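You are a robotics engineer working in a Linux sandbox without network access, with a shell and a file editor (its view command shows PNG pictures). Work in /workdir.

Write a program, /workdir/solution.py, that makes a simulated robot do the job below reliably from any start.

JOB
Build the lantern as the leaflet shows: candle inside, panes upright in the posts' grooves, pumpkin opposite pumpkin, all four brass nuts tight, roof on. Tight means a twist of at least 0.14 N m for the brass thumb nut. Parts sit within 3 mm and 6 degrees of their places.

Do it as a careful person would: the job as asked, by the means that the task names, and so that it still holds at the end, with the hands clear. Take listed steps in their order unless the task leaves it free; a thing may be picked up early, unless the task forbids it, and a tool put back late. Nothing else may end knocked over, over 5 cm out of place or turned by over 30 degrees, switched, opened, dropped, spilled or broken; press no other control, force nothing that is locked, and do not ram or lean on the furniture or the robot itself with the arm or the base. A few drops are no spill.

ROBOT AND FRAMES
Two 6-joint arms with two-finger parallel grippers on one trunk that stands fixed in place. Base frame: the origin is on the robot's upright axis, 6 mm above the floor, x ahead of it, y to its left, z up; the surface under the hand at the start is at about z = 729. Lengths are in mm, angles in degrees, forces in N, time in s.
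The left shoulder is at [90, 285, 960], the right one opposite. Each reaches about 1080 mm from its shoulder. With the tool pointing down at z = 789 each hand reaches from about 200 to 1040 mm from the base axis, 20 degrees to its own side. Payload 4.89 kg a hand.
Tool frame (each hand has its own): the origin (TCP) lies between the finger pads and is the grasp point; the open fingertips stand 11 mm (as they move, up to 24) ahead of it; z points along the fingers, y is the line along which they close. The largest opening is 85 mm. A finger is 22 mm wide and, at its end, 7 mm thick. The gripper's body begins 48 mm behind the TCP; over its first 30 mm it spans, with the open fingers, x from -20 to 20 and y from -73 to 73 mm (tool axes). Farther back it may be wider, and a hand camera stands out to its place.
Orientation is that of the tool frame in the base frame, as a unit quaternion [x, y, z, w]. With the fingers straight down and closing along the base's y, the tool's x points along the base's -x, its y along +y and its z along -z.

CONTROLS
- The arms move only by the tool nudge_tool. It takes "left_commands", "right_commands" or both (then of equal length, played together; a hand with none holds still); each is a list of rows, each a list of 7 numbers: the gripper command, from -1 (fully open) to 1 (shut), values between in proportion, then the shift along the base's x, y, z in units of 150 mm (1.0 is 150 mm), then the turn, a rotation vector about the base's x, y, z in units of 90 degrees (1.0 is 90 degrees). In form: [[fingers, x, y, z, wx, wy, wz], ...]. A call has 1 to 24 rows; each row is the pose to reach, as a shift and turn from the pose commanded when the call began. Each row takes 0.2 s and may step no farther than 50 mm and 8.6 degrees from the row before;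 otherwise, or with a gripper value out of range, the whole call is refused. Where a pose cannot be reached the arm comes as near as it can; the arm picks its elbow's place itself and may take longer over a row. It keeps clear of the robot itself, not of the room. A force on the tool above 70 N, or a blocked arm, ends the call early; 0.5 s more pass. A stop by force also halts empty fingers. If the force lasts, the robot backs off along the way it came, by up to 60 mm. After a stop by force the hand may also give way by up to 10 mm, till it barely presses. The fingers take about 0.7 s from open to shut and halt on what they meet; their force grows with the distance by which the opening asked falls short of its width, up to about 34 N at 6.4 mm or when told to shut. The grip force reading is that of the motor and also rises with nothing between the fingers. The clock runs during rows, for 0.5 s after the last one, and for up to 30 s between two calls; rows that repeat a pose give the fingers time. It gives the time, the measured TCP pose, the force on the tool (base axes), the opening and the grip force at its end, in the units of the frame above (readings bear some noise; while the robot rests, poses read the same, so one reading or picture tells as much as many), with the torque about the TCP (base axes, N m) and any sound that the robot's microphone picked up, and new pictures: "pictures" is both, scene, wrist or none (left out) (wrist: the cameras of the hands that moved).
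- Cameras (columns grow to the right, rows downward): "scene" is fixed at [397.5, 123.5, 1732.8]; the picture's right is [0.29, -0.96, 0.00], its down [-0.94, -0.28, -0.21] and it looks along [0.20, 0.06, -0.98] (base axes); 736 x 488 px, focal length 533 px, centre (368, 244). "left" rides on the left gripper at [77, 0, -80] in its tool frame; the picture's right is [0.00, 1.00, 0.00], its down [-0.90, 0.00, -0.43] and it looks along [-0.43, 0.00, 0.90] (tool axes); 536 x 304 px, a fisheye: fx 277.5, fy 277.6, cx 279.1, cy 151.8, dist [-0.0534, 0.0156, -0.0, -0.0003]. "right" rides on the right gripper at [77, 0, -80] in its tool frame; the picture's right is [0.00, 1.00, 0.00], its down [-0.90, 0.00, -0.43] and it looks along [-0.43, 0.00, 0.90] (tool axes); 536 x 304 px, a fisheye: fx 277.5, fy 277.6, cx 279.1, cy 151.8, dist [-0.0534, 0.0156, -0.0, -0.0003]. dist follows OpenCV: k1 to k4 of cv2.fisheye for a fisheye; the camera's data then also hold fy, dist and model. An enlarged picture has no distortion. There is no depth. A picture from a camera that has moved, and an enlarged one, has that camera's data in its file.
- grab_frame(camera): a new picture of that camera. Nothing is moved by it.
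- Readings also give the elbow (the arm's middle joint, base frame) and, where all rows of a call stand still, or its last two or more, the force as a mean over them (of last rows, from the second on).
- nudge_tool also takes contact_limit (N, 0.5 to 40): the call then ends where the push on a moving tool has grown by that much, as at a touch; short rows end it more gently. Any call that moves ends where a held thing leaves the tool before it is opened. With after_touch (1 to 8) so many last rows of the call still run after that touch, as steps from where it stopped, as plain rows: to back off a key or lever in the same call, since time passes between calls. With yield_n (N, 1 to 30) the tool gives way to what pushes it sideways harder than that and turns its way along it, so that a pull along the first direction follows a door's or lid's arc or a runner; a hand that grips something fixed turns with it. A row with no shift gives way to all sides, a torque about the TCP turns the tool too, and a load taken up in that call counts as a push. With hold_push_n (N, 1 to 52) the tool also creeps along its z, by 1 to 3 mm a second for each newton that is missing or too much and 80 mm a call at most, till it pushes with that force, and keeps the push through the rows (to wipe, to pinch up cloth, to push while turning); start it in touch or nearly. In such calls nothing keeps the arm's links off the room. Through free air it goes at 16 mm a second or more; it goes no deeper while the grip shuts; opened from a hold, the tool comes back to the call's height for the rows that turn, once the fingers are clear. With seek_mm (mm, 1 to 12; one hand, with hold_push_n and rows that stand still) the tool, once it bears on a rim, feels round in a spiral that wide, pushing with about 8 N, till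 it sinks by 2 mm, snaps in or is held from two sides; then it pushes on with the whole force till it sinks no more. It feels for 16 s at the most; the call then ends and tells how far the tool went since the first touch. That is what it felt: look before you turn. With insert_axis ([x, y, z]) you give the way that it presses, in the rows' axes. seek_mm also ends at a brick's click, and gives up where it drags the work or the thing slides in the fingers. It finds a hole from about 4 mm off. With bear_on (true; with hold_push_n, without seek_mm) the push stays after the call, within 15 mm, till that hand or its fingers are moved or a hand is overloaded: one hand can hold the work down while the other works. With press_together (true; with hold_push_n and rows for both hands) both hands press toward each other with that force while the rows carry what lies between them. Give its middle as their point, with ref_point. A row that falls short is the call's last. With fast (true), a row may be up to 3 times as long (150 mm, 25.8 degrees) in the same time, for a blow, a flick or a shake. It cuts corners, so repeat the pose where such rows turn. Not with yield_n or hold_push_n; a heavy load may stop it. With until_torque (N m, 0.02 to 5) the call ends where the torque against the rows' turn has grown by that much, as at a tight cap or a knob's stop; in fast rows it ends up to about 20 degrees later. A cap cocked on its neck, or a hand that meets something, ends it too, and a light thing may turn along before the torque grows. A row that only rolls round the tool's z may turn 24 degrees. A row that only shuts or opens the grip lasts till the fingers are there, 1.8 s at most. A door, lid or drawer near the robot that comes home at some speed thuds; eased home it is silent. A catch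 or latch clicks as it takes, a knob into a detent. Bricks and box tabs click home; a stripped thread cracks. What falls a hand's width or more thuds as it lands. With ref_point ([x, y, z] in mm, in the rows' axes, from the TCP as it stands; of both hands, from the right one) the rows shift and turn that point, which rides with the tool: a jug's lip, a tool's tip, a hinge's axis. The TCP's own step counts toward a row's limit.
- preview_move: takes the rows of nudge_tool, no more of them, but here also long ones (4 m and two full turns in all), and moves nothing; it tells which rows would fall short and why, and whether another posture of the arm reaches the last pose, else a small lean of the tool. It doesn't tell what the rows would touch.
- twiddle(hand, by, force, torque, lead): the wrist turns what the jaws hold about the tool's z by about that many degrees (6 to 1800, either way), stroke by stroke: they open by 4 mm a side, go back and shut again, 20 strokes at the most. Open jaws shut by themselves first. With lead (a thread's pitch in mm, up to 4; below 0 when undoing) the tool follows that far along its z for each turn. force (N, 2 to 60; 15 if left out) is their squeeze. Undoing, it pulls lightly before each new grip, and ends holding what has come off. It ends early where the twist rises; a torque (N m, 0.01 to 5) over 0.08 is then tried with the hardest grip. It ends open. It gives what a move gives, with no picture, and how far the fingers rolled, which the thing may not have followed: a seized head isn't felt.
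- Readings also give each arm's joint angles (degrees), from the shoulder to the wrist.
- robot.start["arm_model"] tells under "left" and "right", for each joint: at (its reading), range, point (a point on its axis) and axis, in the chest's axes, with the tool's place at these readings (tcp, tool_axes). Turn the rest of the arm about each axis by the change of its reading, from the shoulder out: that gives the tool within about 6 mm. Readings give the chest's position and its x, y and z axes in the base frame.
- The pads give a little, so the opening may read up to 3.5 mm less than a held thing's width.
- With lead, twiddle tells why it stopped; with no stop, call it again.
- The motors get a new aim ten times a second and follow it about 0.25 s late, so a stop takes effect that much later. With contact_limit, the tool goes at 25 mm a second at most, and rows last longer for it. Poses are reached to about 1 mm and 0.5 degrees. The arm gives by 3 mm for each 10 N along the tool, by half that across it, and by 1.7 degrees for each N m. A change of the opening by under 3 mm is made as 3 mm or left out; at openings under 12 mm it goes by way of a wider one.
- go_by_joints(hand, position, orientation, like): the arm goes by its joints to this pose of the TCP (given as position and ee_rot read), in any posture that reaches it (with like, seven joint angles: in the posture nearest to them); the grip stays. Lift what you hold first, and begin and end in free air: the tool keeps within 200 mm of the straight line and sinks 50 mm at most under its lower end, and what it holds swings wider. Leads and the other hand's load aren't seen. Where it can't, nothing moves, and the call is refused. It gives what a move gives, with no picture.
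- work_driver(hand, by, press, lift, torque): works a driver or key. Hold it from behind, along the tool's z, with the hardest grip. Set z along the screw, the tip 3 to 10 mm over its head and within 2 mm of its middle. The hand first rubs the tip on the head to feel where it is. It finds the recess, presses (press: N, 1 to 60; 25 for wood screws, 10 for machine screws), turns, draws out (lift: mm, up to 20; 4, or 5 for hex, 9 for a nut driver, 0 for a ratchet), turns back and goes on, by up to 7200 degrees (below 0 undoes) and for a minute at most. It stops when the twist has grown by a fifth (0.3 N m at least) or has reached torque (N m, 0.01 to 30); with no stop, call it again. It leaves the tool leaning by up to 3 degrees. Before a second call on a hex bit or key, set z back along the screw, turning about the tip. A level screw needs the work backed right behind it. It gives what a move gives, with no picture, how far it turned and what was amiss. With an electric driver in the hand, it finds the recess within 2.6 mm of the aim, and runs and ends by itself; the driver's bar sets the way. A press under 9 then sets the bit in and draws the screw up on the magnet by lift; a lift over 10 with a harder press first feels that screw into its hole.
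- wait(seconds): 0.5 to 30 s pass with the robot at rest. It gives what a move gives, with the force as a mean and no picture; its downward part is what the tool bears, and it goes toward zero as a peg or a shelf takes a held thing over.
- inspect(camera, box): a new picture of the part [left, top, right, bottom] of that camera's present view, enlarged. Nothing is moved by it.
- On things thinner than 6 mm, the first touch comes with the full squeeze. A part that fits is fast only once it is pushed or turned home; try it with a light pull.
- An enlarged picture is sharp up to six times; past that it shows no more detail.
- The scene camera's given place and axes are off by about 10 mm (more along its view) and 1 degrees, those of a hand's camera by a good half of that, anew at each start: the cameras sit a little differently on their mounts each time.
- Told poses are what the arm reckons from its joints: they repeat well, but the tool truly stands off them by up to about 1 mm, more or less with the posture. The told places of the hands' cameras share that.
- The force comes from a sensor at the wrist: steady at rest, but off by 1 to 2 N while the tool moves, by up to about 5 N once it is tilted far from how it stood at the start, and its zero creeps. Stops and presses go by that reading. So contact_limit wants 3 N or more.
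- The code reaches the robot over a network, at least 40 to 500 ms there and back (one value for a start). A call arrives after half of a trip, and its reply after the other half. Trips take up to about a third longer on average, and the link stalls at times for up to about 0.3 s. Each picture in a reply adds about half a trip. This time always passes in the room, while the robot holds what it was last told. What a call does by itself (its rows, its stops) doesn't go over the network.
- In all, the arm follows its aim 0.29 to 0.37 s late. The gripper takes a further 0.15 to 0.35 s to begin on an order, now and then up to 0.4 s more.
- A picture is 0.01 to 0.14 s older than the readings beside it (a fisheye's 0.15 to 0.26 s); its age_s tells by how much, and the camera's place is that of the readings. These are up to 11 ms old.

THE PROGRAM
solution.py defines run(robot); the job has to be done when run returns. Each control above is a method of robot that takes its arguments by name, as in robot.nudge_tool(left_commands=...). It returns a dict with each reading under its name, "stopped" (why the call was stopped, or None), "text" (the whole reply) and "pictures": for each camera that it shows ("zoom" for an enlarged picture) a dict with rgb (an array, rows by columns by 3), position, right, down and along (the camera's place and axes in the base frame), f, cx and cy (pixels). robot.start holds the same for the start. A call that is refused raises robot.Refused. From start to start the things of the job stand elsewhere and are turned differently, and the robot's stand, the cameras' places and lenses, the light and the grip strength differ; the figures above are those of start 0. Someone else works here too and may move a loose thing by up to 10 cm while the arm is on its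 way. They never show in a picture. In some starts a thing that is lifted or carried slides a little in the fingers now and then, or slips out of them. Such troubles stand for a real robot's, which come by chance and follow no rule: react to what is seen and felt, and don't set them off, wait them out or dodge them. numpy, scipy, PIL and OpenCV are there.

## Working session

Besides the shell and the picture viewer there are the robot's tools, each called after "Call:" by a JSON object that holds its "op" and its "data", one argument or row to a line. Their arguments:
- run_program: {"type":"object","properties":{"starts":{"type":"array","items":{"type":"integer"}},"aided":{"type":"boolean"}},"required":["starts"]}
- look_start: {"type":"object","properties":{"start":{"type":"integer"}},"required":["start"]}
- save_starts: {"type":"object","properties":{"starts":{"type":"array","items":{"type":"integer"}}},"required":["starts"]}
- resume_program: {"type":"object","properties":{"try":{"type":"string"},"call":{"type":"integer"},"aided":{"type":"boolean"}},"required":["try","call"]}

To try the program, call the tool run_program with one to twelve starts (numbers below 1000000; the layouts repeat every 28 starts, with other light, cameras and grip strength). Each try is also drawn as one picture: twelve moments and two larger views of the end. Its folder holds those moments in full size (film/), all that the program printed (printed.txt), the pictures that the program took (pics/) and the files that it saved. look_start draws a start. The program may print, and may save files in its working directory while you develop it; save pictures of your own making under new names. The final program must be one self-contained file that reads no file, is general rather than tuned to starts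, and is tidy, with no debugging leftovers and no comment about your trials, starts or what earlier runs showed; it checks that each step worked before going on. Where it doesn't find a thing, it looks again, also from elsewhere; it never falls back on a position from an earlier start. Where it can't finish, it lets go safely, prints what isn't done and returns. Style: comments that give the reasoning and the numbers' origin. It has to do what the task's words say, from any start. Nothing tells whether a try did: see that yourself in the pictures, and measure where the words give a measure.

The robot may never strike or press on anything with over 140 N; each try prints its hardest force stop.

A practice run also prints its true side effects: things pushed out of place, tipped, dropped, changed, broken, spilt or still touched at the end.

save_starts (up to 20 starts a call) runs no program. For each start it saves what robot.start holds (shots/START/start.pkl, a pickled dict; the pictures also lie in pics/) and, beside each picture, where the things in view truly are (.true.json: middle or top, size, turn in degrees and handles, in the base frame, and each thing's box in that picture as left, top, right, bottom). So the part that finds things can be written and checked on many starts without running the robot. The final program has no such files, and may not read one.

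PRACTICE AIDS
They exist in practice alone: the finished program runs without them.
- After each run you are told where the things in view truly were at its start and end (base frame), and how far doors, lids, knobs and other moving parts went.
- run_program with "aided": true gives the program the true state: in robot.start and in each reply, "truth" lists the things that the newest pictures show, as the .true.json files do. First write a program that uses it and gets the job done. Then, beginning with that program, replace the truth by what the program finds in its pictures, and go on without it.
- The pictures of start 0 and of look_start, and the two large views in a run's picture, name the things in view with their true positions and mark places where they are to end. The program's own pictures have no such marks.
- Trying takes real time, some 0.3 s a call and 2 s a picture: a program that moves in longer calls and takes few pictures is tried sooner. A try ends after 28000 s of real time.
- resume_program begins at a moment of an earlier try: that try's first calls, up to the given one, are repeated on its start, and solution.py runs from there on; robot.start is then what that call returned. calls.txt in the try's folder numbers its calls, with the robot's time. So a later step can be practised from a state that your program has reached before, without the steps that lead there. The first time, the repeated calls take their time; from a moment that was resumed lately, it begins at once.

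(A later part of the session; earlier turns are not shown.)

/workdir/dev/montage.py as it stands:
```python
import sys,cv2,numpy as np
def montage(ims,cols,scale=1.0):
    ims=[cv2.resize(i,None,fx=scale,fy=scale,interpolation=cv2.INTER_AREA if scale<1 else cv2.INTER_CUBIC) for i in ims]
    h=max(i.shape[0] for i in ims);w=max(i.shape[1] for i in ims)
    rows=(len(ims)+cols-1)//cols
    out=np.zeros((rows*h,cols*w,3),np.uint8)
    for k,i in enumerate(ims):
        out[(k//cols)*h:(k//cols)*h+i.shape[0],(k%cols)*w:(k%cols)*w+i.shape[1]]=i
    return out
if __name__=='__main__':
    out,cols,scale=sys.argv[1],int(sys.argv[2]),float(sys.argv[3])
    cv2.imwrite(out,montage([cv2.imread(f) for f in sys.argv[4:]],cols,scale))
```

View /workdir/tmp/m1.png

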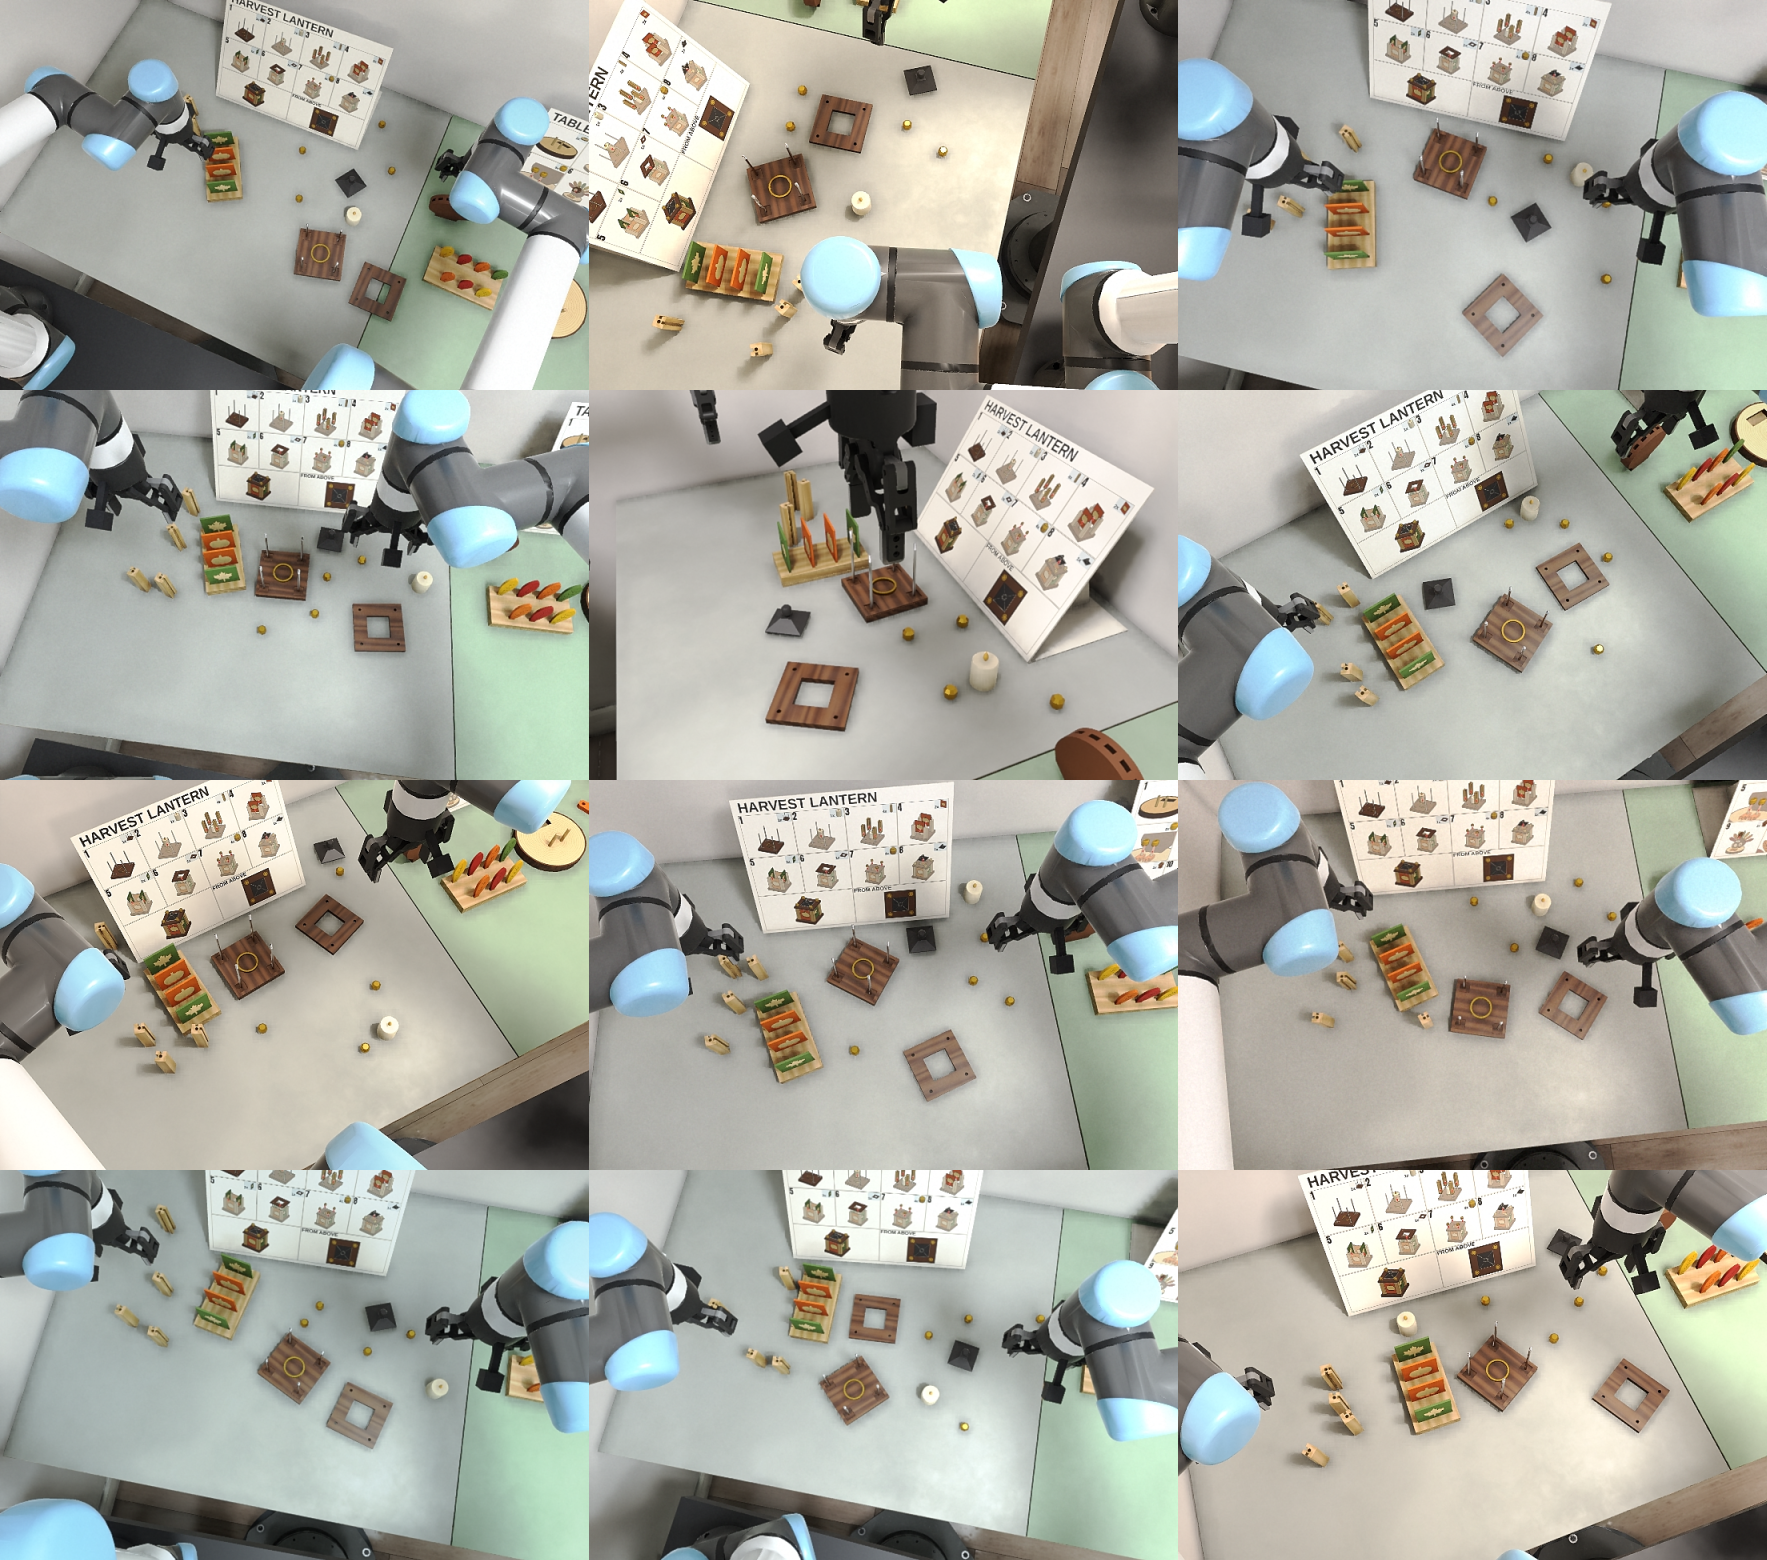

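View /workdir/tmp/m2.png

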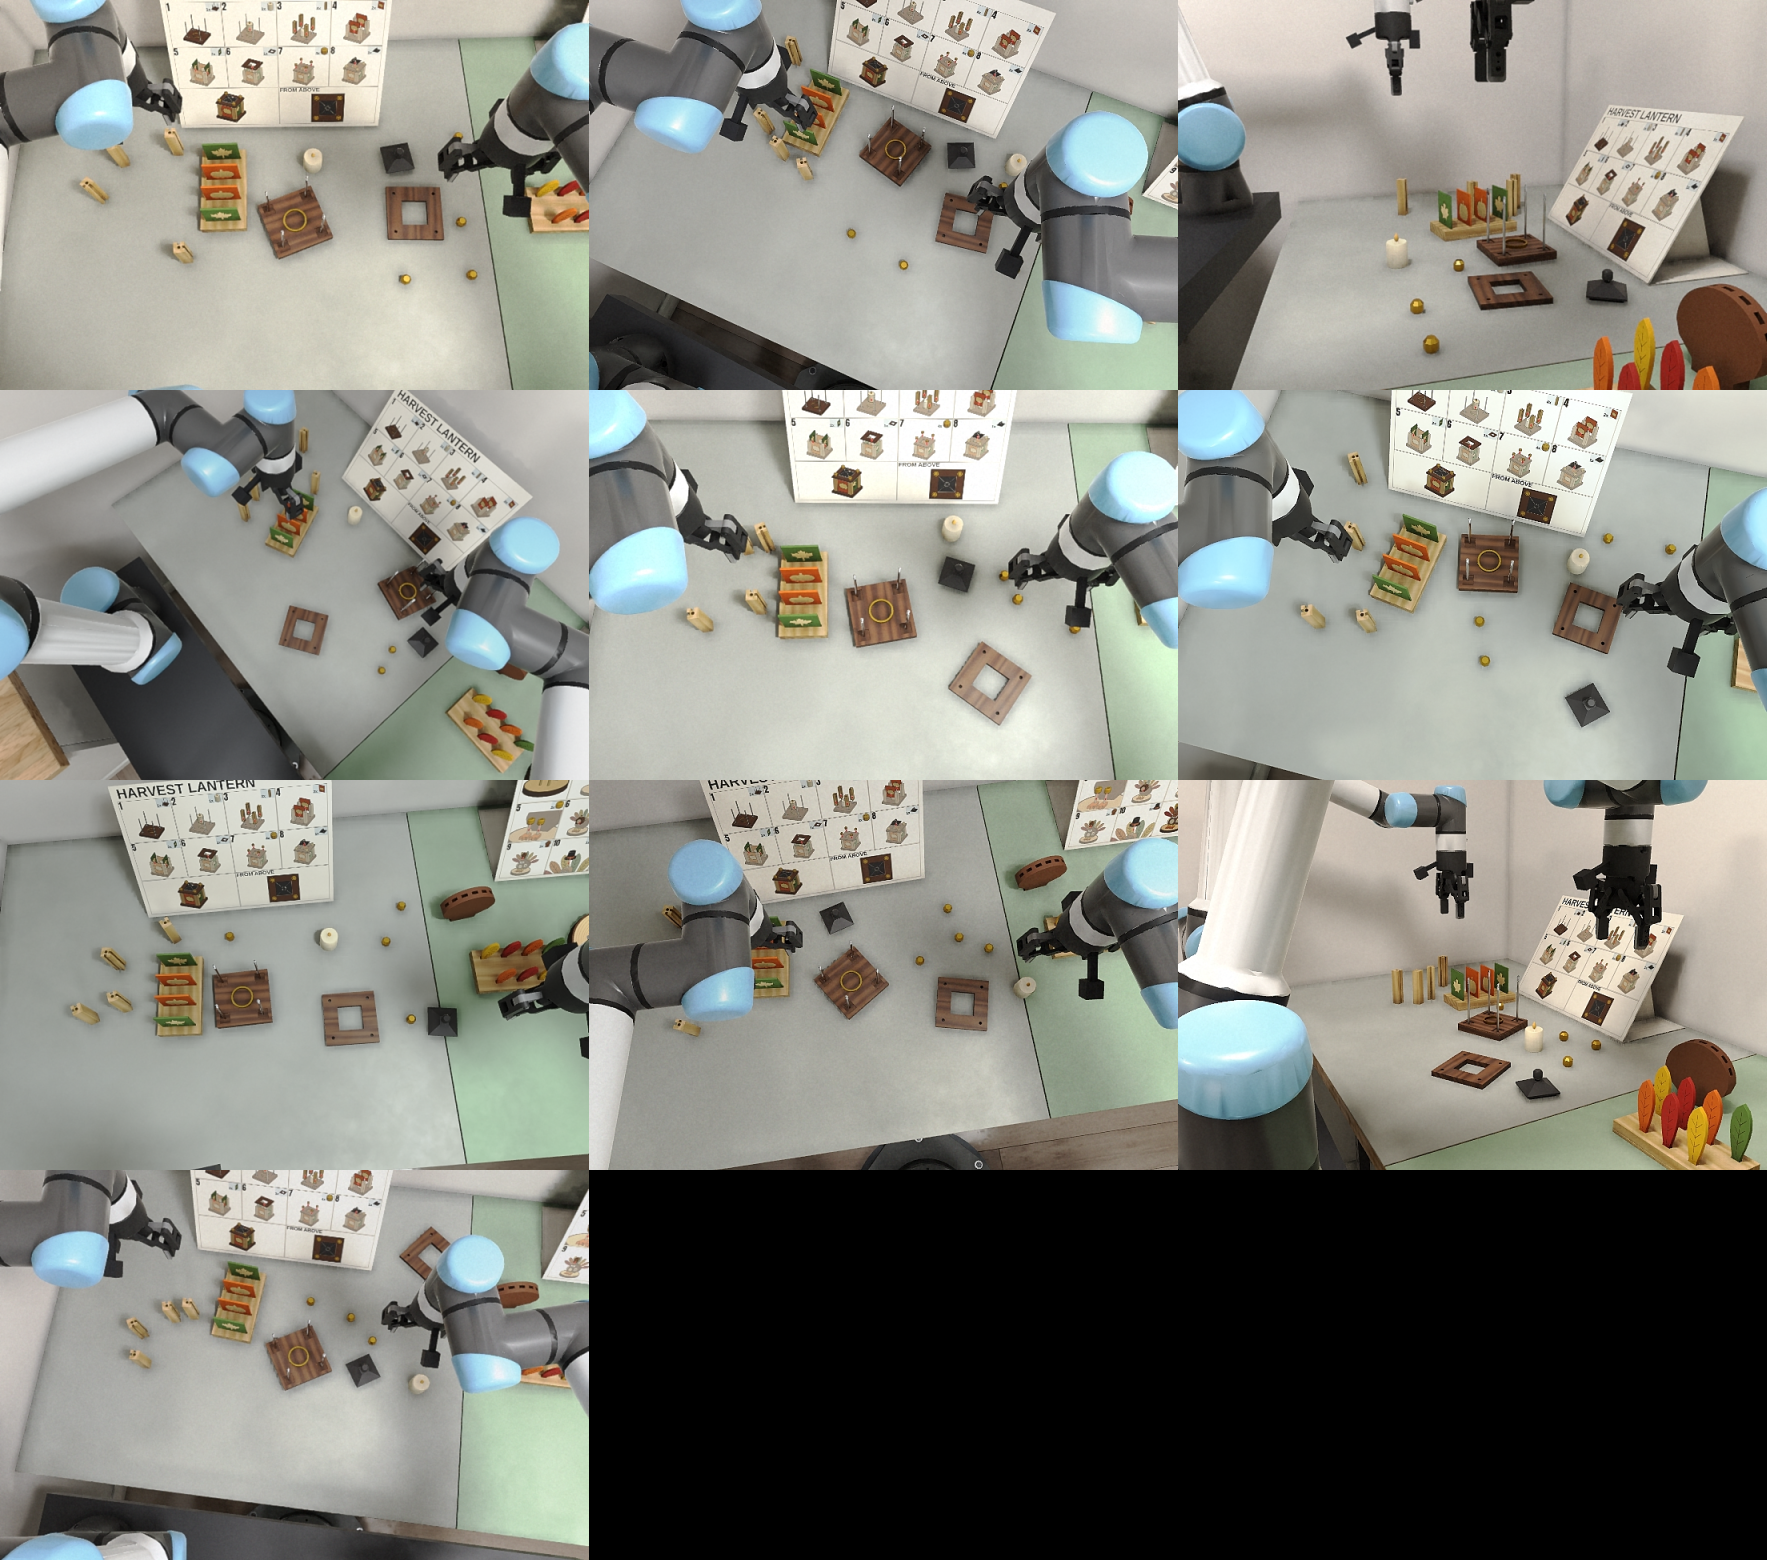

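```bash
cd /workdir && cat > dev/mini.py <<'E'
import numpy as np, time, pickle
from scipy.spatial.transform import Rotation as Rot
def down(yaw, tilt=0.0):
    # yaw 0: camera toward -x
    return Rot.from_euler('z',yaw,degrees=True)*Rot.from_quat([0,1,0,0])*Rot.from_euler('y',tilt,degrees=True)
class B:
    def __init__(s,robot):
        s.r=robot; s.s=robot.start; s.g={h:1-2*robot.start[h+'_width']/85 for h in('left','right')}
    def pos(s,h): return np.array(s.s[h+'_position'])
    def rot(s,h): return Rot.from_quat(s.s[h+'_ee_rot'])
    def move(s,h,p=None,R=None,w=None,step=45,hold=0,**kw):
        p=s.pos(h) if p is None else np.array(p,float); R=s.rot(h) if R is None else R
        if w is not None: s.g[h]=float(np.clip(1-2*w/85,-1,1))
        while True:
            d=p-s.pos(h); rv=(R*s.rot(h).inv()).as_rotvec(degrees=True)
            n=max(1,int(np.ceil(max(np.linalg.norm(d)/step,np.linalg.norm(rv)/8))))
            rows=[[s.g[h],*(d*min(k,n)/n/150),*(rv*min(k,n)/n/90)] for k in range(1,min(n+hold,24)+1)]
            rows=[[float(x) for x in r] for r in rows]
            s.s=s.r.nudge_tool(**{h+'_commands':rows},**kw)
            if n<=24 or s.s['stopped']: return s.s
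E
cat dev/mini.py > solution.py; cat >> solution.py <<'E'
def run(robot):
    b=B(robot)
    T=robot.start['truth']; print(T)
    t=time.time()
    for box in ([180,20,320,113],[310,20,460,120],[190,90,330,183],[315,80,465,180]):
        r=robot.inspect(camera='scene',box=box)
        print(time.time()-t, r['text'], {k:v for k,v in r['pictures']['zoom'].items() if k!='rgb'}, r['pictures']['zoom']['rgb'].shape)
    def look(h,p,R):
        t=time.time()
        r=b.move(h,p,R,hold=2,pictures='wrist'); print(time.time()-t,r['text'])
        r=robot.inspect(camera=h,box=[179,40,379,190])
        print(time.time()-t, r['text'], {k:v for k,v in r['pictures']['zoom'].items() if k!='rgb'}, r['pictures']['zoom']['rgb'].shape)
    look('left',[575,463,900],down(0))
    look('left',[530,320,920],down(0))
    look('left',[650,160,920],down(0))
    look('right',[470,30,880],down(0))
    look('right',[580,-140,800],down(0))
    look('right',[720,20,850],down(0))
E
```

```text
(no output)
```

Call:
{"op": "run_program", "data": {
  "starts": [13],
  "aided": true
}}

```text
start 13: the program crashed; ended at 3 s after 5 calls; force stops 0; side effects: none; picture: runs/003_start13/film.png
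truly, at the start (base frame, mm): lantern base middle [693.0, 157.0, 793.0], turned 54.0 degrees; grooved post middle [565.0, 463.0, 776.0], turned -83.0 degrees; grooved post middle [717.0, 376.0, 776.0], turned 17.0 degrees; grooved post middle [647.0, 427.0, 776.0], turned -66.0 degrees; grooved post middle [729.0, 433.0, 776.0], turned -166.0 degrees; pumpkin pane middle [549.0, 323.0, 780.0], turned -76.0 degrees; leaf pane middle [506.0, 312.0, 780.0], turned -76.0 degrees; pumpkin pane middle [592.0, 333.0, 780.0], turned -76.0 degrees; leaf pane middle [635.0, 344.0, 780.0], turned -76.0 degrees; battery candle middle [841.0, -112.0, 761.0], turned -164.0 degrees; lantern frame middle [470.0, 30.0, 736.0], turned 107.0 degrees; lantern roof middle [749.0, 21.0, 751.0], turned 178.0 degrees; brass thumb nut middle [580.0, -140.0, 740.0], turned -9.0 degrees; brass thumb nut middle [522.0, 197.0, 740.0], turned 133.0 degrees; brass thumb nut middle [636.0, -73.0, 740.0], turned 126.0 degrees; brass thumb nut middle [732.0, -119.0, 740.0], turned -85.0 degrees
truly, at the end (base frame, mm): lantern base middle [693.0, 157.0, 793.0], turned 54.0 degrees; grooved post middle [565.0, 463.0, 776.0], turned -83.0 degrees; grooved post middle [717.0, 376.0, 776.0], turned 17.0 degrees; grooved post middle [647.0, 427.0, 776.0], turned -66.0 degrees; grooved post middle [729.0, 433.0, 776.0], turned -166.0 degrees; pumpkin pane middle [549.0, 323.0, 780.0], turned -76.0 degrees; leaf pane middle [506.0, 312.0, 780.0], turned -76.0 degrees; pumpkin pane middle [592.0, 333.0, 780.0], turned -76.0 degrees; leaf pane middle [635.0, 344.0, 780.0], turned -76.0 degrees; battery candle middle [841.0, -112.0, 761.0], turned -164.0 degrees; lantern frame middle [470.0, 30.0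, 736.0], turned 107.0 degrees; lantern roof middle [749.0, 21.0, 751.0], turned 178.0 degrees; brass thumb nut middle [580.0, -140.0, 740.0], turned -9.0 degrees; brass thumb nut middle [522.0, 197.0, 740.0], turned 133.0 degrees; brass thumb nut middle [636.0, -73.0, 740.0], turned 126.0 degrees; brass thumb nut middle [732.0, -119.0, 740.0], turned -85.0 degrees
0.0, 20.0, 19.0], 'yaw': 133.0, 'tilt': 0, 'foot_top_z': [731.0, 750.0]}, {'name': 'brass thumb nut', 'centre': [636.0, -73.0, 740.0], 'size': [20.0, 20.0, 19.0], 'yaw': 126.0, 'tilt': 0, 'foot_top_z': [731.0, 750.0]}, {'name': 'brass thumb nut', 'centre': [732.0, -119.0, 740.0], 'size': [20.0, 20.0, 19.0], 'yaw': -85.0, 'tilt': 0, 'foot_top_z': [731.0, 750.0]}]
0.5112688541412354 5.25 times; it has an f, cx and cy of its own {'position': array([ 320.1,  166.4, 1708. ]), 'right': array([-0.1235, -0.9923,  0.    ]), 'down': array([-0.9249,  0.1151, -0.3624]), 'along': array([ 0.3596, -0.0448, -0.932 ]), 'f': 3202.0, 'cx': 987.2, 'cy': 1175.4, 'age_s': 0.076} (488, 736, 3)
1.1348271369934082 4.88 times; it has an f, cx and cy of its own {'position': array([ 320.1,  166.4, 1708. ]), 'right': array([-0.1235, -0.9923,  0.    ]), 'down': array([-0.9249,  0.1151, -0.3624]), 'along': array([ 0.3596, -0.0448, -0.932 ]), 'f': 2977.8, 'cx': 285.0, 'cy': 1093.1, 'age_s': 0.083} (488, 736, 3)
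1.6961414813995361 5.25 times; it has an f, cx and cy of its own {'position': array([ 320.1,  166.4, 1708. ]), 'right': array([-0.1235, -0.9923,  0.    ]), 'down': array([-0.9249,  0.1151, -0.3624]), 'along': array([ 0.3596, -0.0448, -0.932 ]), 'f': 3202.0, 'cx': 934.7, 'cy': 808.1, 'age_s': 0.094} (488, 736, 3)
2.2718536853790283 4.88 times; it has an f, cx and cy of its own {'position': array([ 320.1,  166.4, 1708. ]), 'right': array([-0.1235, -0.9923,  0.    ]), 'down': array([-0.9249,  0.1151, -0.3624]), 'along': array([ 0.3596, -0.0448, -0.932 ]), 'f': 2977.8, 'cx': 260.6, 'cy': 800.3, 'age_s': 0.055} (488, 736, 3)
Traceback (most recent call last):
  File "solution.py", line 33, in run
    look('left',[575,463,900],down(0))
    ~~~~^^^^^^^^^^^^^^^^^^^^^^^^^^^^^^
  File "solution.py", line 30, in look
    r=b.move(h,p,R,hold=2,pictures='wrist'); print(time.time()-t,r['text'])
  File "solution.py", line 19, in move
    s.s=s.r.nudge_tool(**{h+'_commands':rows},**kw)
        ~~~~~~~~~~~~~~^^^^^^^^^^^^^^^^^^^^^^^^^^^^^
Refused: -1.0023529411764707 is not a number from -1 to 1
```

```bash
cd /workdir && sed -i "s|s.g={h:1-2\*robot.start\[h+'_width'\]/85 for|s.g={h:max(-1,1-2*robot.start[h+'_width']/85) for|" dev/mini.py solution.py && ls -R runs/003_start13 | head -40; cat runs/003_start13/calls.txt;  python3 dev/montage.py tmp/m1.png 2 1 runs/003_start13/pics/*zoom*.png
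```

```text
runs/003_start13:
calls.txt
film
film.png
pics
printed.txt
solution.py

runs/003_start13/film:
00_0s.png
01_0s.png
02_0s.png
03_0s.png
04_0s.png
05_0s.png
06_3s.png
07_3s.png
08_3s.png
09_3s.png
10_3s.png
11_3s.png

runs/003_start13/pics:
000_left.json
000_left.png
000_right.json
000_right.png
000_scene.json
000_scene.png
001_zoom.json
001_zoom.png
002_zoom.json
002_zoom.png
003_zoom.json
003_zoom.png
004_zoom.json
004_zoom.png
1 0.2 s inspect
2 0.8 s inspect
3 1.4 s inspect
4 1.9 s inspect
```

View /workdir/tmp/m1.png

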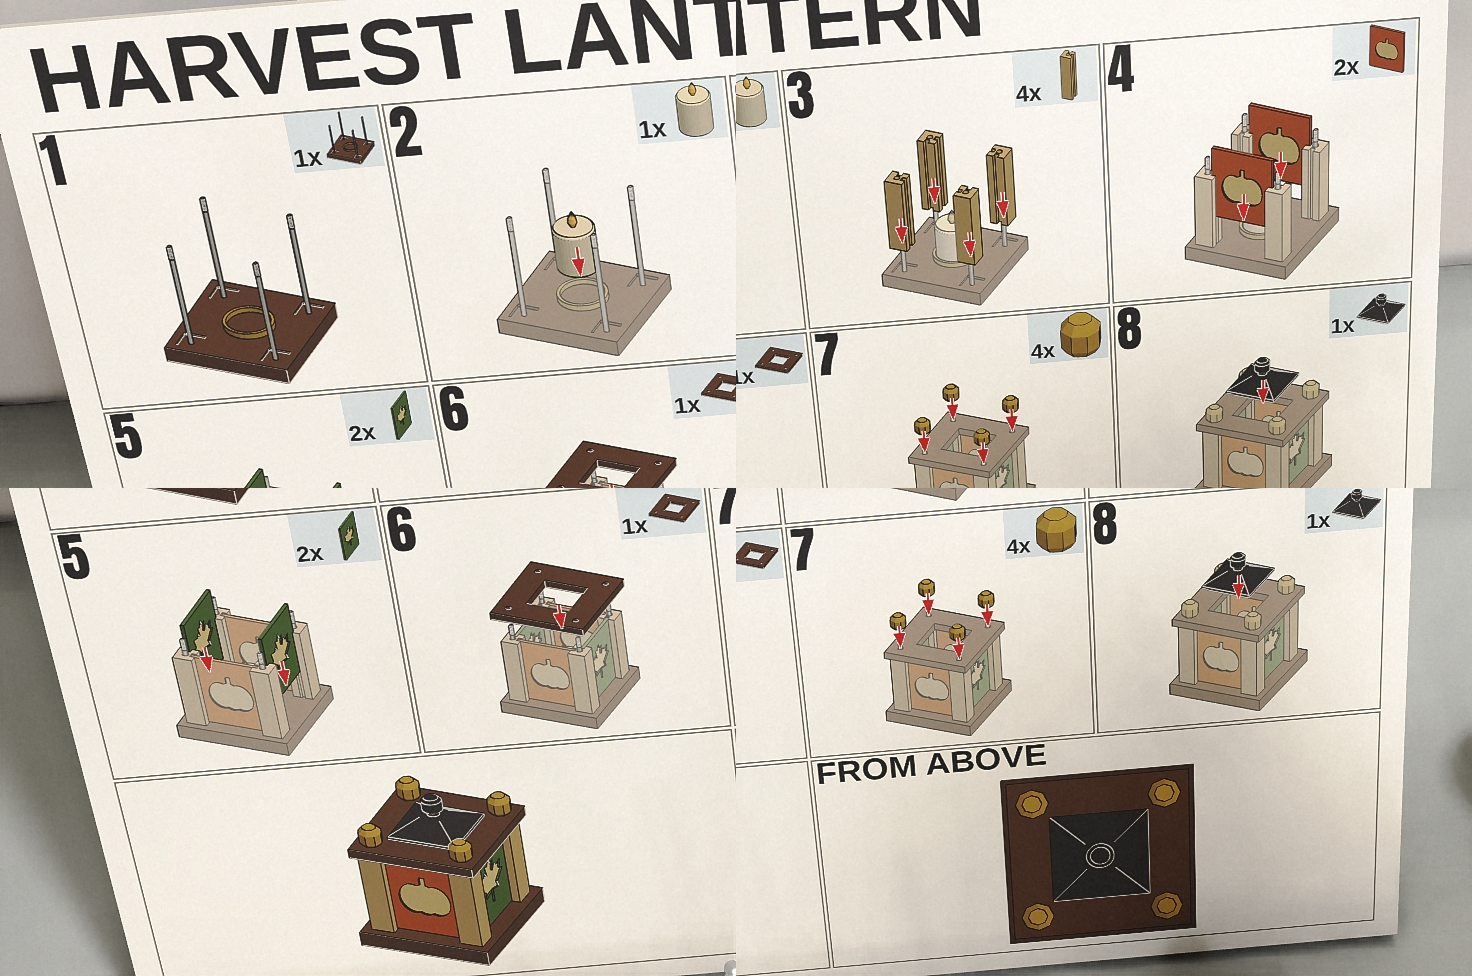

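Call:
{"op": "run_program", "data": {
  "starts": [13],
  "aided": true
}}

```text
start 13: the program ran to its end; ended at 21 s after 16 calls; force stops 0; side effects: none; picture: runs/004_start13/film.png
truly, at the start (base frame, mm): lantern base middle [693.0, 157.0, 793.0], turned 54.0 degrees; grooved post middle [565.0, 463.0, 776.0], turned -83.0 degrees; grooved post middle [717.0, 376.0, 776.0], turned 17.0 degrees; grooved post middle [647.0, 427.0, 776.0], turned -66.0 degrees; grooved post middle [729.0, 433.0, 776.0], turned -166.0 degrees; pumpkin pane middle [549.0, 323.0, 780.0], turned -76.0 degrees; leaf pane middle [506.0, 312.0, 780.0], turned -76.0 degrees; pumpkin pane middle [592.0, 333.0, 780.0], turned -76.0 degrees; leaf pane middle [635.0, 344.0, 780.0], turned -76.0 degrees; battery candle middle [841.0, -112.0, 761.0], turned -164.0 degrees; lantern frame middle [470.0, 30.0, 736.0], turned 107.0 degrees; lantern roof middle [749.0, 21.0, 751.0], turned 178.0 degrees; brass thumb nut middle [580.0, -140.0, 740.0], turned -9.0 degrees; brass thumb nut middle [522.0, 197.0, 740.0], turned 133.0 degrees; brass thumb nut middle [636.0, -73.0, 740.0], turned 126.0 degrees; brass thumb nut middle [732.0, -119.0, 740.0], turned -85.0 degrees
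truly, at the end (base frame, mm): lantern base middle [693.0, 157.0, 793.0], turned 54.0 degrees; grooved post middle [565.0, 463.0, 776.0], turned -83.0 degrees; grooved post middle [717.0, 376.0, 776.0], turned 17.0 degrees; grooved post middle [647.0, 427.0, 776.0], turned -66.0 degrees; grooved post middle [729.0, 433.0, 776.0], turned -166.0 degrees; pumpkin pane middle [549.0, 323.0, 780.0], turned -76.0 degrees; leaf pane middle [506.0, 312.0, 780.0], turned -76.0 degrees; pumpkin pane middle [592.0, 333.0, 780.0], turned -76.0 degrees; leaf pane middle [635.0, 344.0, 780.0], turned -76.0 degrees; battery candle middle [841.0, -112.0, 761.0], turned -164.0 degrees; lantern frame middle [470.0, 30.0, 736.0], turned 107.0 degrees; lantern roof middle [749.0, 21.0, 751.0], turned 178.0 degrees; brass thumb nut middle [636.0, -154.0, 740.0], turned -6.0 degrees; brass thumb nut middle [522.0, 197.0, 740.0], turned 133.0 degrees; brass thumb nut middle [636.0, -73.0, 740.0], turned 126.0 degrees; brass thumb nut middle [732.0, -119.0, 740.0], turned -85.0 degrees
y([ 0.0015,  1.    , -0.0013]), 'down': array([ 9.033e-01, -8.000e-04,  4.290e-01]), 'along': array([ 0.429 , -0.0018, -0.9033]), 'f': 657.8, 'cx': 268.1, 'cy': 369.4, 'age_s': 0.224} (536, 536, 3)
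2.0235114097595215 clock: 17.1
left_position: [650.1, 160.1, 919.6]
left_ee_rot: [0.0, 1.0, 0.0, 0.0]
left_ft_force: [-0.1, -0.4, 0.2]
left_mean force: [-0.04, -0.5, 0.3]
left_ft_torque: [0.06, 0.0, 0.02]
left_width: 85.1
left_grasp_force: 0.0
left_joint angles: [11.8, 25.6, 0.0, 92.1, 117.7, 90.0, 11.8]
left_elbow: [238.1, 376.0, 1342.9]
right_position: [579.8, -140.3, 800.2]
right_ee_rot: [0.001, 1.0, 0.0, 0.0]
right_ft_force: [0.2, 0.0, 0.3]
right_mean force: [0.58, -0.35, 0.07]
right_ft_torque: [0.01, 0.03, 0.01]
right_width: 85.1
right_grasp_force: 0.1
right_joint angles: [15.2, 29.4, 0.0, 107.9, 137.3, 90.0, 15.2]
right_elbow: [260.0, -358.9, 1329.9]
right joints allow a turn about the tool's z of: [160.0, -190.0]
chest position: [0.1, -0.1, 959.9]
chest axes: [[1.0, 0.0, 0.0], [0.0, 1.0, 0.0], [0.0, 0.0, 1.0]]
2.664426565170288 2.37 times; it has an f, cx and cy of its own {'position': array([ 501.5, -140.4,  879.9]), 'right': array([ 0.0012,  1.    , -0.0013]), 'down': array([ 9.032e-01, -6.000e-04,  4.293e-01]), 'along': array([ 0.4293, -0.0017, -0.9032]), 'f': 657.8, 'cx': 268.1, 'cy': 369.4, 'age_s': 0.225} (536, 536, 3)
1.7805399894714355 clock: 20.2
left_position: [650.0, 160.0, 919.6]
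left_ee_rot: [0.0, 1.0, 0.0, 0.0]
left_ft_force: [-0.2, -0.6, 0.2]
left_mean force: [-0.13, -0.24, 0.14]
left_ft_torque: [0.1, -0.01, 0.0]
left_width: 85.1
left_grasp_force: 0.0
left_joint angles: [11.8, 25.6, 0.0, 92.1, 117.7, 90.0, 11.8]
left_elbow: [238.1, 376.0, 1342.9]
right_position: [720.1, 20.7, 849.5]
right_ee_rot: [-0.004, 1.0, -0.001, -0.001]
right_ft_force: [0.3, -0.6, 0.2]
right_mean force: [0.47, -0.25, 0.38]
right_ft_torque: [0.08, 0.03, -0.01]
right_width: 85.1
right_grasp_force: 0.1
right_joint angles: [24.0, 48.8, 0.0, 63.4, 112.1, 90.1, 23.7]
right_elbow: [349.0, -283.1, 1239.9]
right joints allow a turn about the tool's z of: [150.0, -190.0]
chest position: [0.1, -0.1, 959.9]
chest axes: [[1.0, 0.0, 0.0], [0.0, 1.0, 0.0], [0.0, 0.0, 1.0]]
2.526724338531494 2.37 times; it has an f, cx and cy of its own {'position': array([641.9,  19.7, 929.4]), 'right': array([-0.0077,  1.    , -0.0033]), 'down': array([0.904 , 0.0084, 0.4274]), 'along': array([ 4.274e-01,  3.000e-04, -9.041e-01]), 'f': 657.8, 'cx': 268.1, 'cy': 369.4, 'age_s': 0.227} (536, 536, 3)
```

```bash
cd /workdir && ls runs/004_start13/pics/*.png; python3 dev/montage.py tmp/m1.png 3 1 $(ls runs/004_start13/pics/*zoom*.png | tail -6);  python3 dev/montage.py tmp/m2.png 3 1 $(ls runs/004_start13/pics/*t.png | tail -6)
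```

```text
runs/004_start13/pics/000_left.png
runs/004_start13/pics/000_right.png
runs/004_start13/pics/000_scene.png
runs/004_start13/pics/001_zoom.png
runs/004_start13/pics/002_zoom.png
runs/004_start13/pics/003_zoom.png
runs/004_start13/pics/004_zoom.png
runs/004_start13/pics/005_left.png
runs/004_start13/pics/006_zoom.png
runs/004_start13/pics/007_left.png
runs/004_start13/pics/009_zoom.png
runs/004_start13/pics/010_left.png
runs/004_start13/pics/011_zoom.png
runs/004_start13/pics/012_right.png
runs/004_start13/pics/014_zoom.png
runs/004_start13/pics/015_right.png
runs/004_start13/pics/016_zoom.png
runs/004_start13/pics/017_right.png
runs/004_start13/pics/019_zoom.png
```

View /workdir/tmp/m1.png

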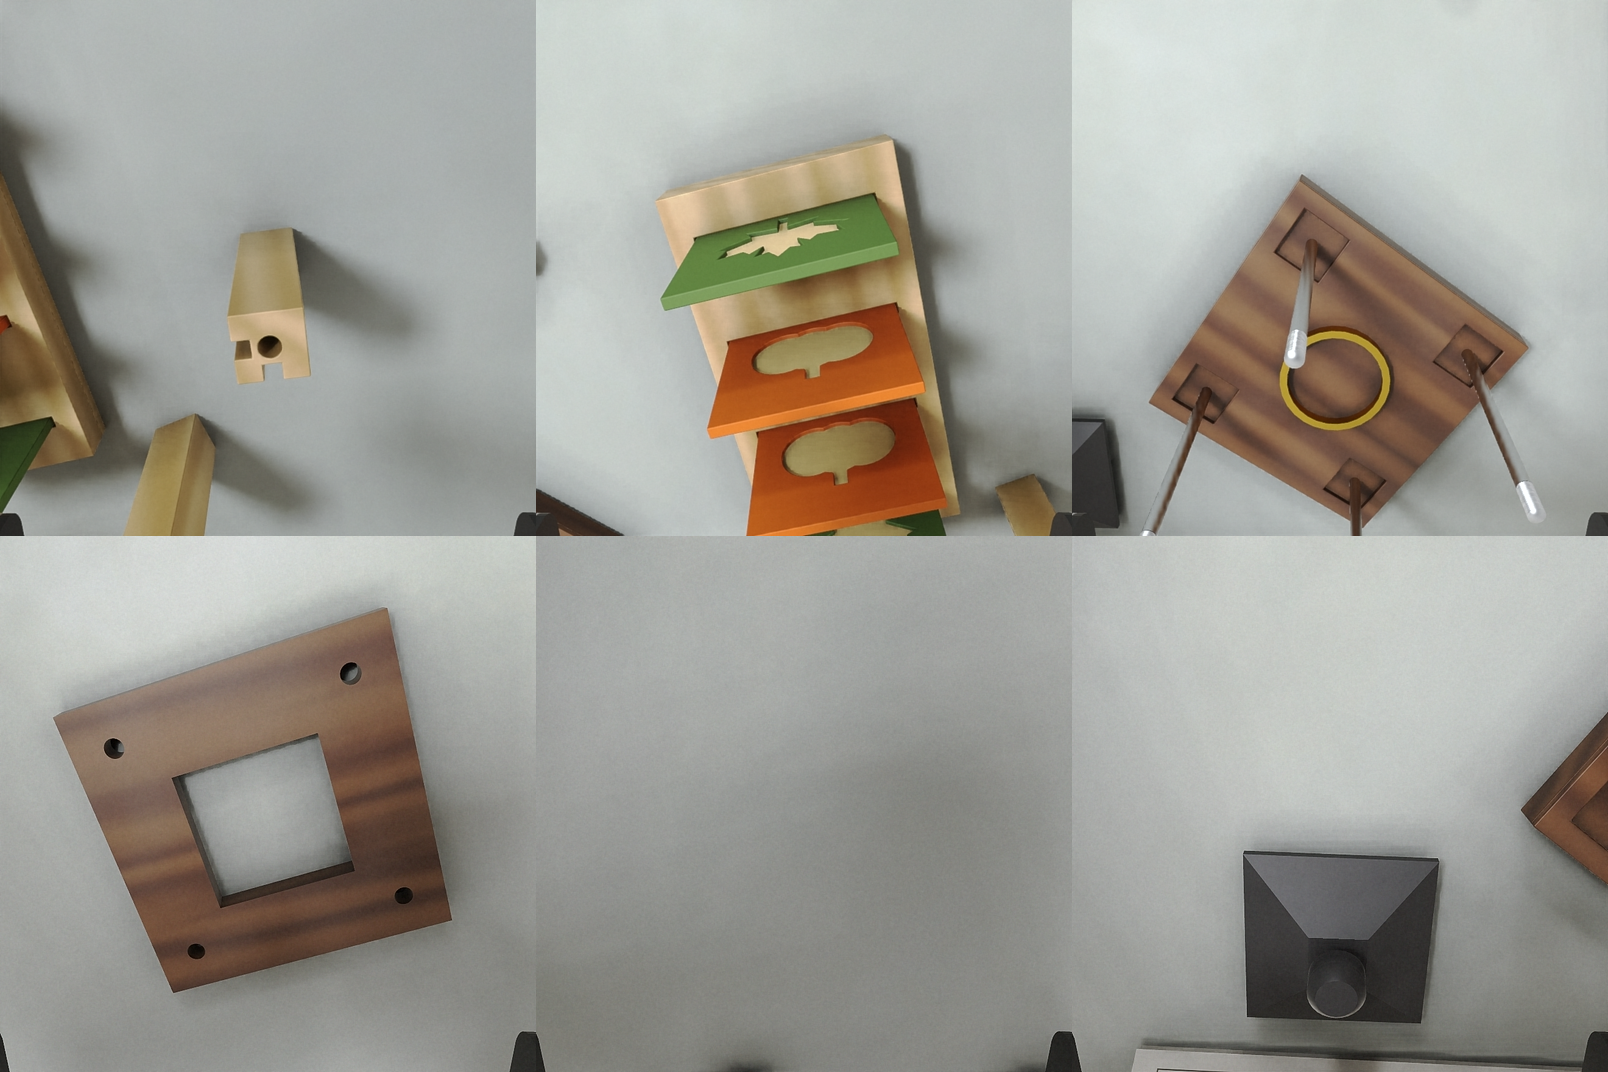

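View /workdir/tmp/m2.png

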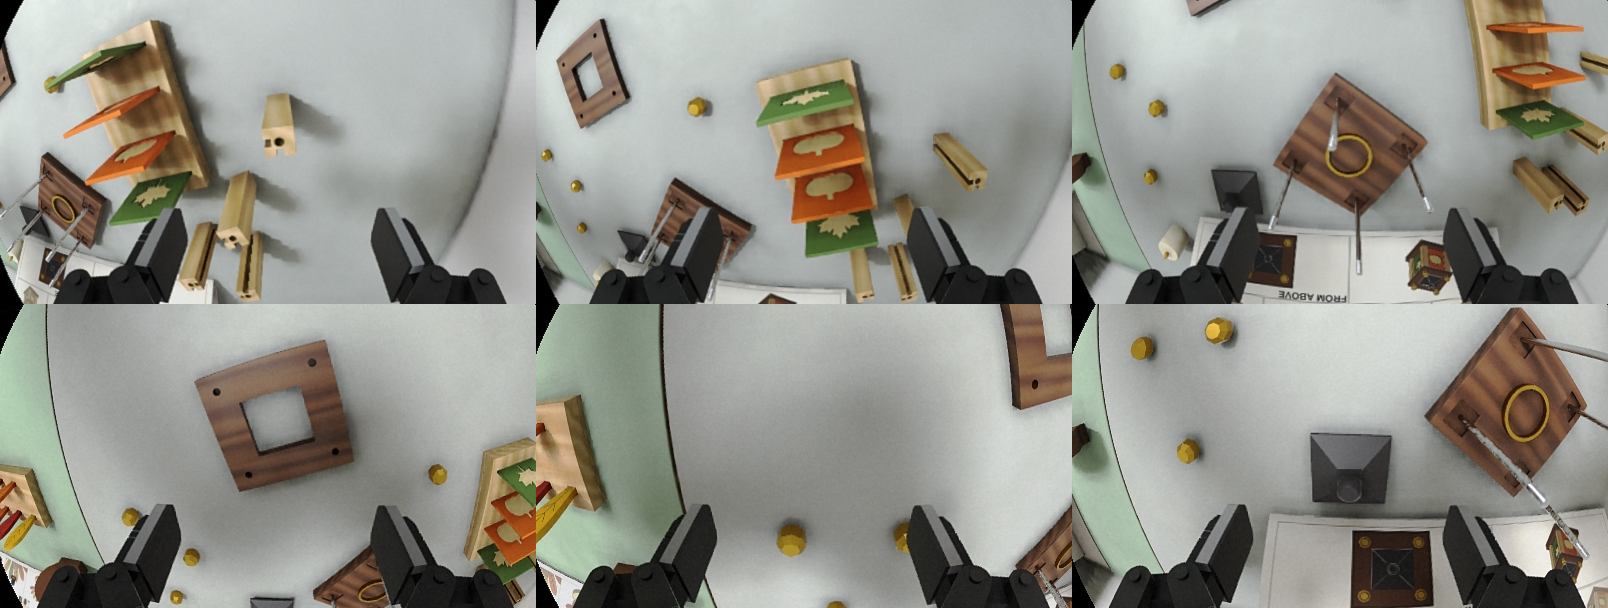

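```bash
cd /workdir && df -h . | tail -1 && python3 - <<'E'
import pickle,numpy as np
from scipy.spatial.transform import Rotation as Rot
for h in ('left','right'):
    o=[]
    for s in range(28):
        st=pickle.load(open(f'shots/{s}/start.pkl','rb'))
        p=st['pictures'][h]; R=Rot.from_quat(st[h+'_ee_rot']).as_matrix()
        C=np.c_[p['right'],p['down'],p['along']]
        o.append(np.r_[R.T@(p['position']-st[h+'_position']),(R.T@C).T.ravel(),p['f'],p['cx'],p['cy']])
    print(np.round(np.mean(o,0),4),np.round(np.std(o,0),4))
E
cat > dev/rec.py <<'E'

import pickle as _pickle, sys as _sys
class Rec:
    """dev only: records each call and reply"""
    def __init__(s,robot,keep_rgb=False):
        s._r=robot; s.start=robot.start; s.Refused=robot.Refused; s._f=open('log.pkl','wb'); s.n=0; s.keep=keep_rgb; s.tag=None
        s._dump('start',{},robot.start)
    def _dump(s,name,kw,r):
        import cv2
        r=dict(r); pics={}
        for c,p in (r.get('pictures') or {}).items():
            p=dict(p); p['rgb']=cv2.imencode('.png',p['rgb'])[1]; pics[c]=p
        r['pictures']=pics
        _pickle.dump((s.n,name,kw,r,s.tag),s._f); s._f.flush()
    def __getattr__(s,name):
        fn=getattr(s._r,name)
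        def call(**kw):
            r=fn(**kw); s.n+=1; s._dump(name,kw,r); return r
        return call
E
cat > dev/load.py <<'E'
import pickle,cv2,glob
def load(run,decode=True):
    d=glob.glob(f'/workdir/runs/{int(run):03d}_*')[0]
    fn=(glob.glob(d+'/log.pkl')+glob.glob(d+'/*/log.pkl'))[0]
    out=[]
    with open(fn,'rb') as f:
        while True:
            try: e=pickle.load(f)
            except Exception: break
            if decode:
                for p in e[3]['pictures'].values(): p['rgb']=cv2.imdecode(p['rgb'],1)
            out.append(e)
    return out
E
cat >> dev/mini.py <<'E'
MOUNT_P=np.array([77.75,0,-79.9]); _a=np.radians(25.5)
MOUNT_R=np.array([[0,1,0],[-np.cos(_a),0,-np.sin(_a)],[-np.sin(_a),0,np.cos(_a)]]).T
def zoom(b,h,target,rad):
    R=b.rot(h).as_matrix(); c=(R@MOUNT_R).T@(np.array(target)-b.pos(h)-R@MOUNT_P)
    th=np.arctan2(np.hypot(c[0],c[1]),c[2]); d=th*(1-0.0534*th**2+0.0156*th**4)*277.5/max(np.hypot(c[0],c[1]),1e-9)
    u,v=279.1+c[0]*d,151.8+c[1]*d; r=277.5*np.arctan(rad/np.linalg.norm(c))
    box=[int(max(0,u-r)),int(max(0,v-r)),int(min(536,u+r)),int(min(304,v+r))]
    return b.r.inspect(camera=h,box=box)
def view(b,h,target,yaw,tilt,dist,rad,off=18,via=None):
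    R=down(yaw,tilt); M=R.as_matrix()
    ray=np.array([-np.sin(np.radians(off)),0,np.cos(np.radians(off))])
    p=np.array(target)-M@(MOUNT_P+ray*dist)
    if via:
        b.move(h,[*b.pos(h)[:2],max(via,b.pos(h)[2])]); b.move(h,[*p[:2],max(via,p[2])],R)
    b.move(h,p,R,hold=4)
    return zoom(b,h,target,rad)
E
cat dev/mini.py dev/rec.py > solution.py; cat >> solution.py <<'E'
def run(robot):
    robot=Rec(robot); b=B(robot); Z=730
    b.move('right',[450,-350,1050])
    h='left'
    robot.tag='base'
    for yaw,tilt,d in [(0,0,300),(-70,0,300),(-140,0,300),(70,0,300),(140,0,300),(0,0,240),(0,0,420),(0,-30,320),(0,20,300),(60,-25,320),(-60,-25,320)]:
        view(b,h,[567,238,Z+50],yaw,tilt,d,95)
    robot.tag='rod'
    view(b,h,[537,188,Z+115],0,-40,160,25)
    view(b,h,[537,188,Z+115],0,0,130,22)
    robot.tag='zoomtest'
    for r in (20,40,70): zoom(b,h,[537,188,Z+12],r)
    robot.grab_frame(camera=h)
    robot.inspect(camera=h,box=[0,0,536,304])
    robot.inspect(camera=h,box=[127,0,431,304])
    robot.tag='post'
    for yaw,tilt,d in [(0,0,200),(90,0,200),(-90,0,200),(-160,0,200),(0,-25,220)]:
        view(b,h,[560,469,Z+60],yaw,tilt,d,42,via=900)
    robot.tag='pane'
    for yaw,tilt,d in [(0,0,260),(90,0,260),(-90,0,260),(-30,-25,280)]:
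        view(b,h,[580,388,Z+45],yaw,tilt,d,100,via=900)
    robot.tag='frame'
    for yaw,tilt,d in [(0,0,200),(90,0,200),(-90,0,200),(30,-25,220)]:
        view(b,h,[450,28,Z+5],yaw,tilt,d,85,via=900)
    robot.tag='roof'
    for yaw,tilt,d in [(0,0,200),(90,0,200),(150,0,200),(60,-50,260)]:
        view(b,h,[658,96,Z+20],yaw,tilt,d,48,via=900)
    robot.tag='candle'
    for yaw,tilt,d in [(0,0,200),(90,0,200),(60,-45,260)]:
        view(b,h,[749,109,Z+30],yaw,tilt,d,42,via=900)
    robot.tag='nut'
    for yaw,tilt,d in [(0,0,150),(90,0,150),(-90,0,170),(60,-45,190)]:
        view(b,h,[614,-23,Z+10],yaw,tilt,d,25,via=900)
    robot.tag='fingers'
    b.move(h,[b.pos(h)[0],b.pos(h)[1],950]); b.move(h,[330,330,950],down(-90)); b.move(h,[330,330,800],down(-90))
    for w in (85,60,38,31,20,4,0):
        b.move(h,w=w,hold=4); robot.inspect(camera=h,box=[139,150,419,304]); robot.inspect(camera=h,box=[209,164,349,304])
    robot.tag='steps'
    for d in ([.1,0,0],[.2,0,0],[.5,0,0],[-.2,0,0],[-.5,0,0],[0,.2,0],[0,-.2,0],[0,-.5,0],[0,0,.3],[0,0,-.3],[0,0,0],[0,0,0]):
        b.s=robot.nudge_tool(left_commands=[[1,*[x/150 for x in d],0,0,0]]*2)
        print(d,b.s['left_position'],b.s['left_ee_rot'],b.s['left_ft_force'],b.s['left_ft_torque'],b.s['clock'])
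    robot.tag='touch'
    b.move(h,[330,330,765]); r=b.move(h,[330,330,745],step=1,contact_limit=4); print(r['text'][:600])
    b.move(h,[330,330,1000])
    robot.tag='gripper'
    b.move(h,[550,150,1000],down(0),w=85)
    for yaw,w in ((0,85),(90,85),(90,40),(90,20),(90,4)):
        b.move(h,[550,150,1000],down(yaw),w=w,hold=4)
        view(b,'right',[550,150,1060],90,-68,330,130,off=22)
    print('.\n'*0)
E
```

```text
/dev/vda        252G  1.5G   80G   2% /
[ 7.73479e+01 -2.33000e-02 -7.99475e+01 -1.00000e-04  1.00000e+00
  2.00000e-04 -9.02700e-01  0.00000e+00 -4.30200e-01 -4.30200e-01
 -2.00000e-04  9.02700e-01  2.77500e+02  2.79100e+02  1.51800e+02] [0.1814 0.1987 0.1428 0.0012 0.     0.0009 0.0005 0.0009 0.0011 0.0011
 0.0011 0.0005 0.     0.     0.    ]
[ 7.80527e+01 -4.13200e-01 -7.99084e+01 -2.00000e-04  1.00000e+00
  1.00000e-04 -9.02600e-01 -1.00000e-04 -4.30400e-01 -4.30400e-01
 -2.00000e-04  9.02600e-01  2.77500e+02  2.79100e+02  1.51800e+02] [0.1962 0.1809 0.1523 0.0011 0.     0.0012 0.0004 0.0009 0.0008 0.0008
 0.0013 0.0004 0.     0.     0.    ]
```

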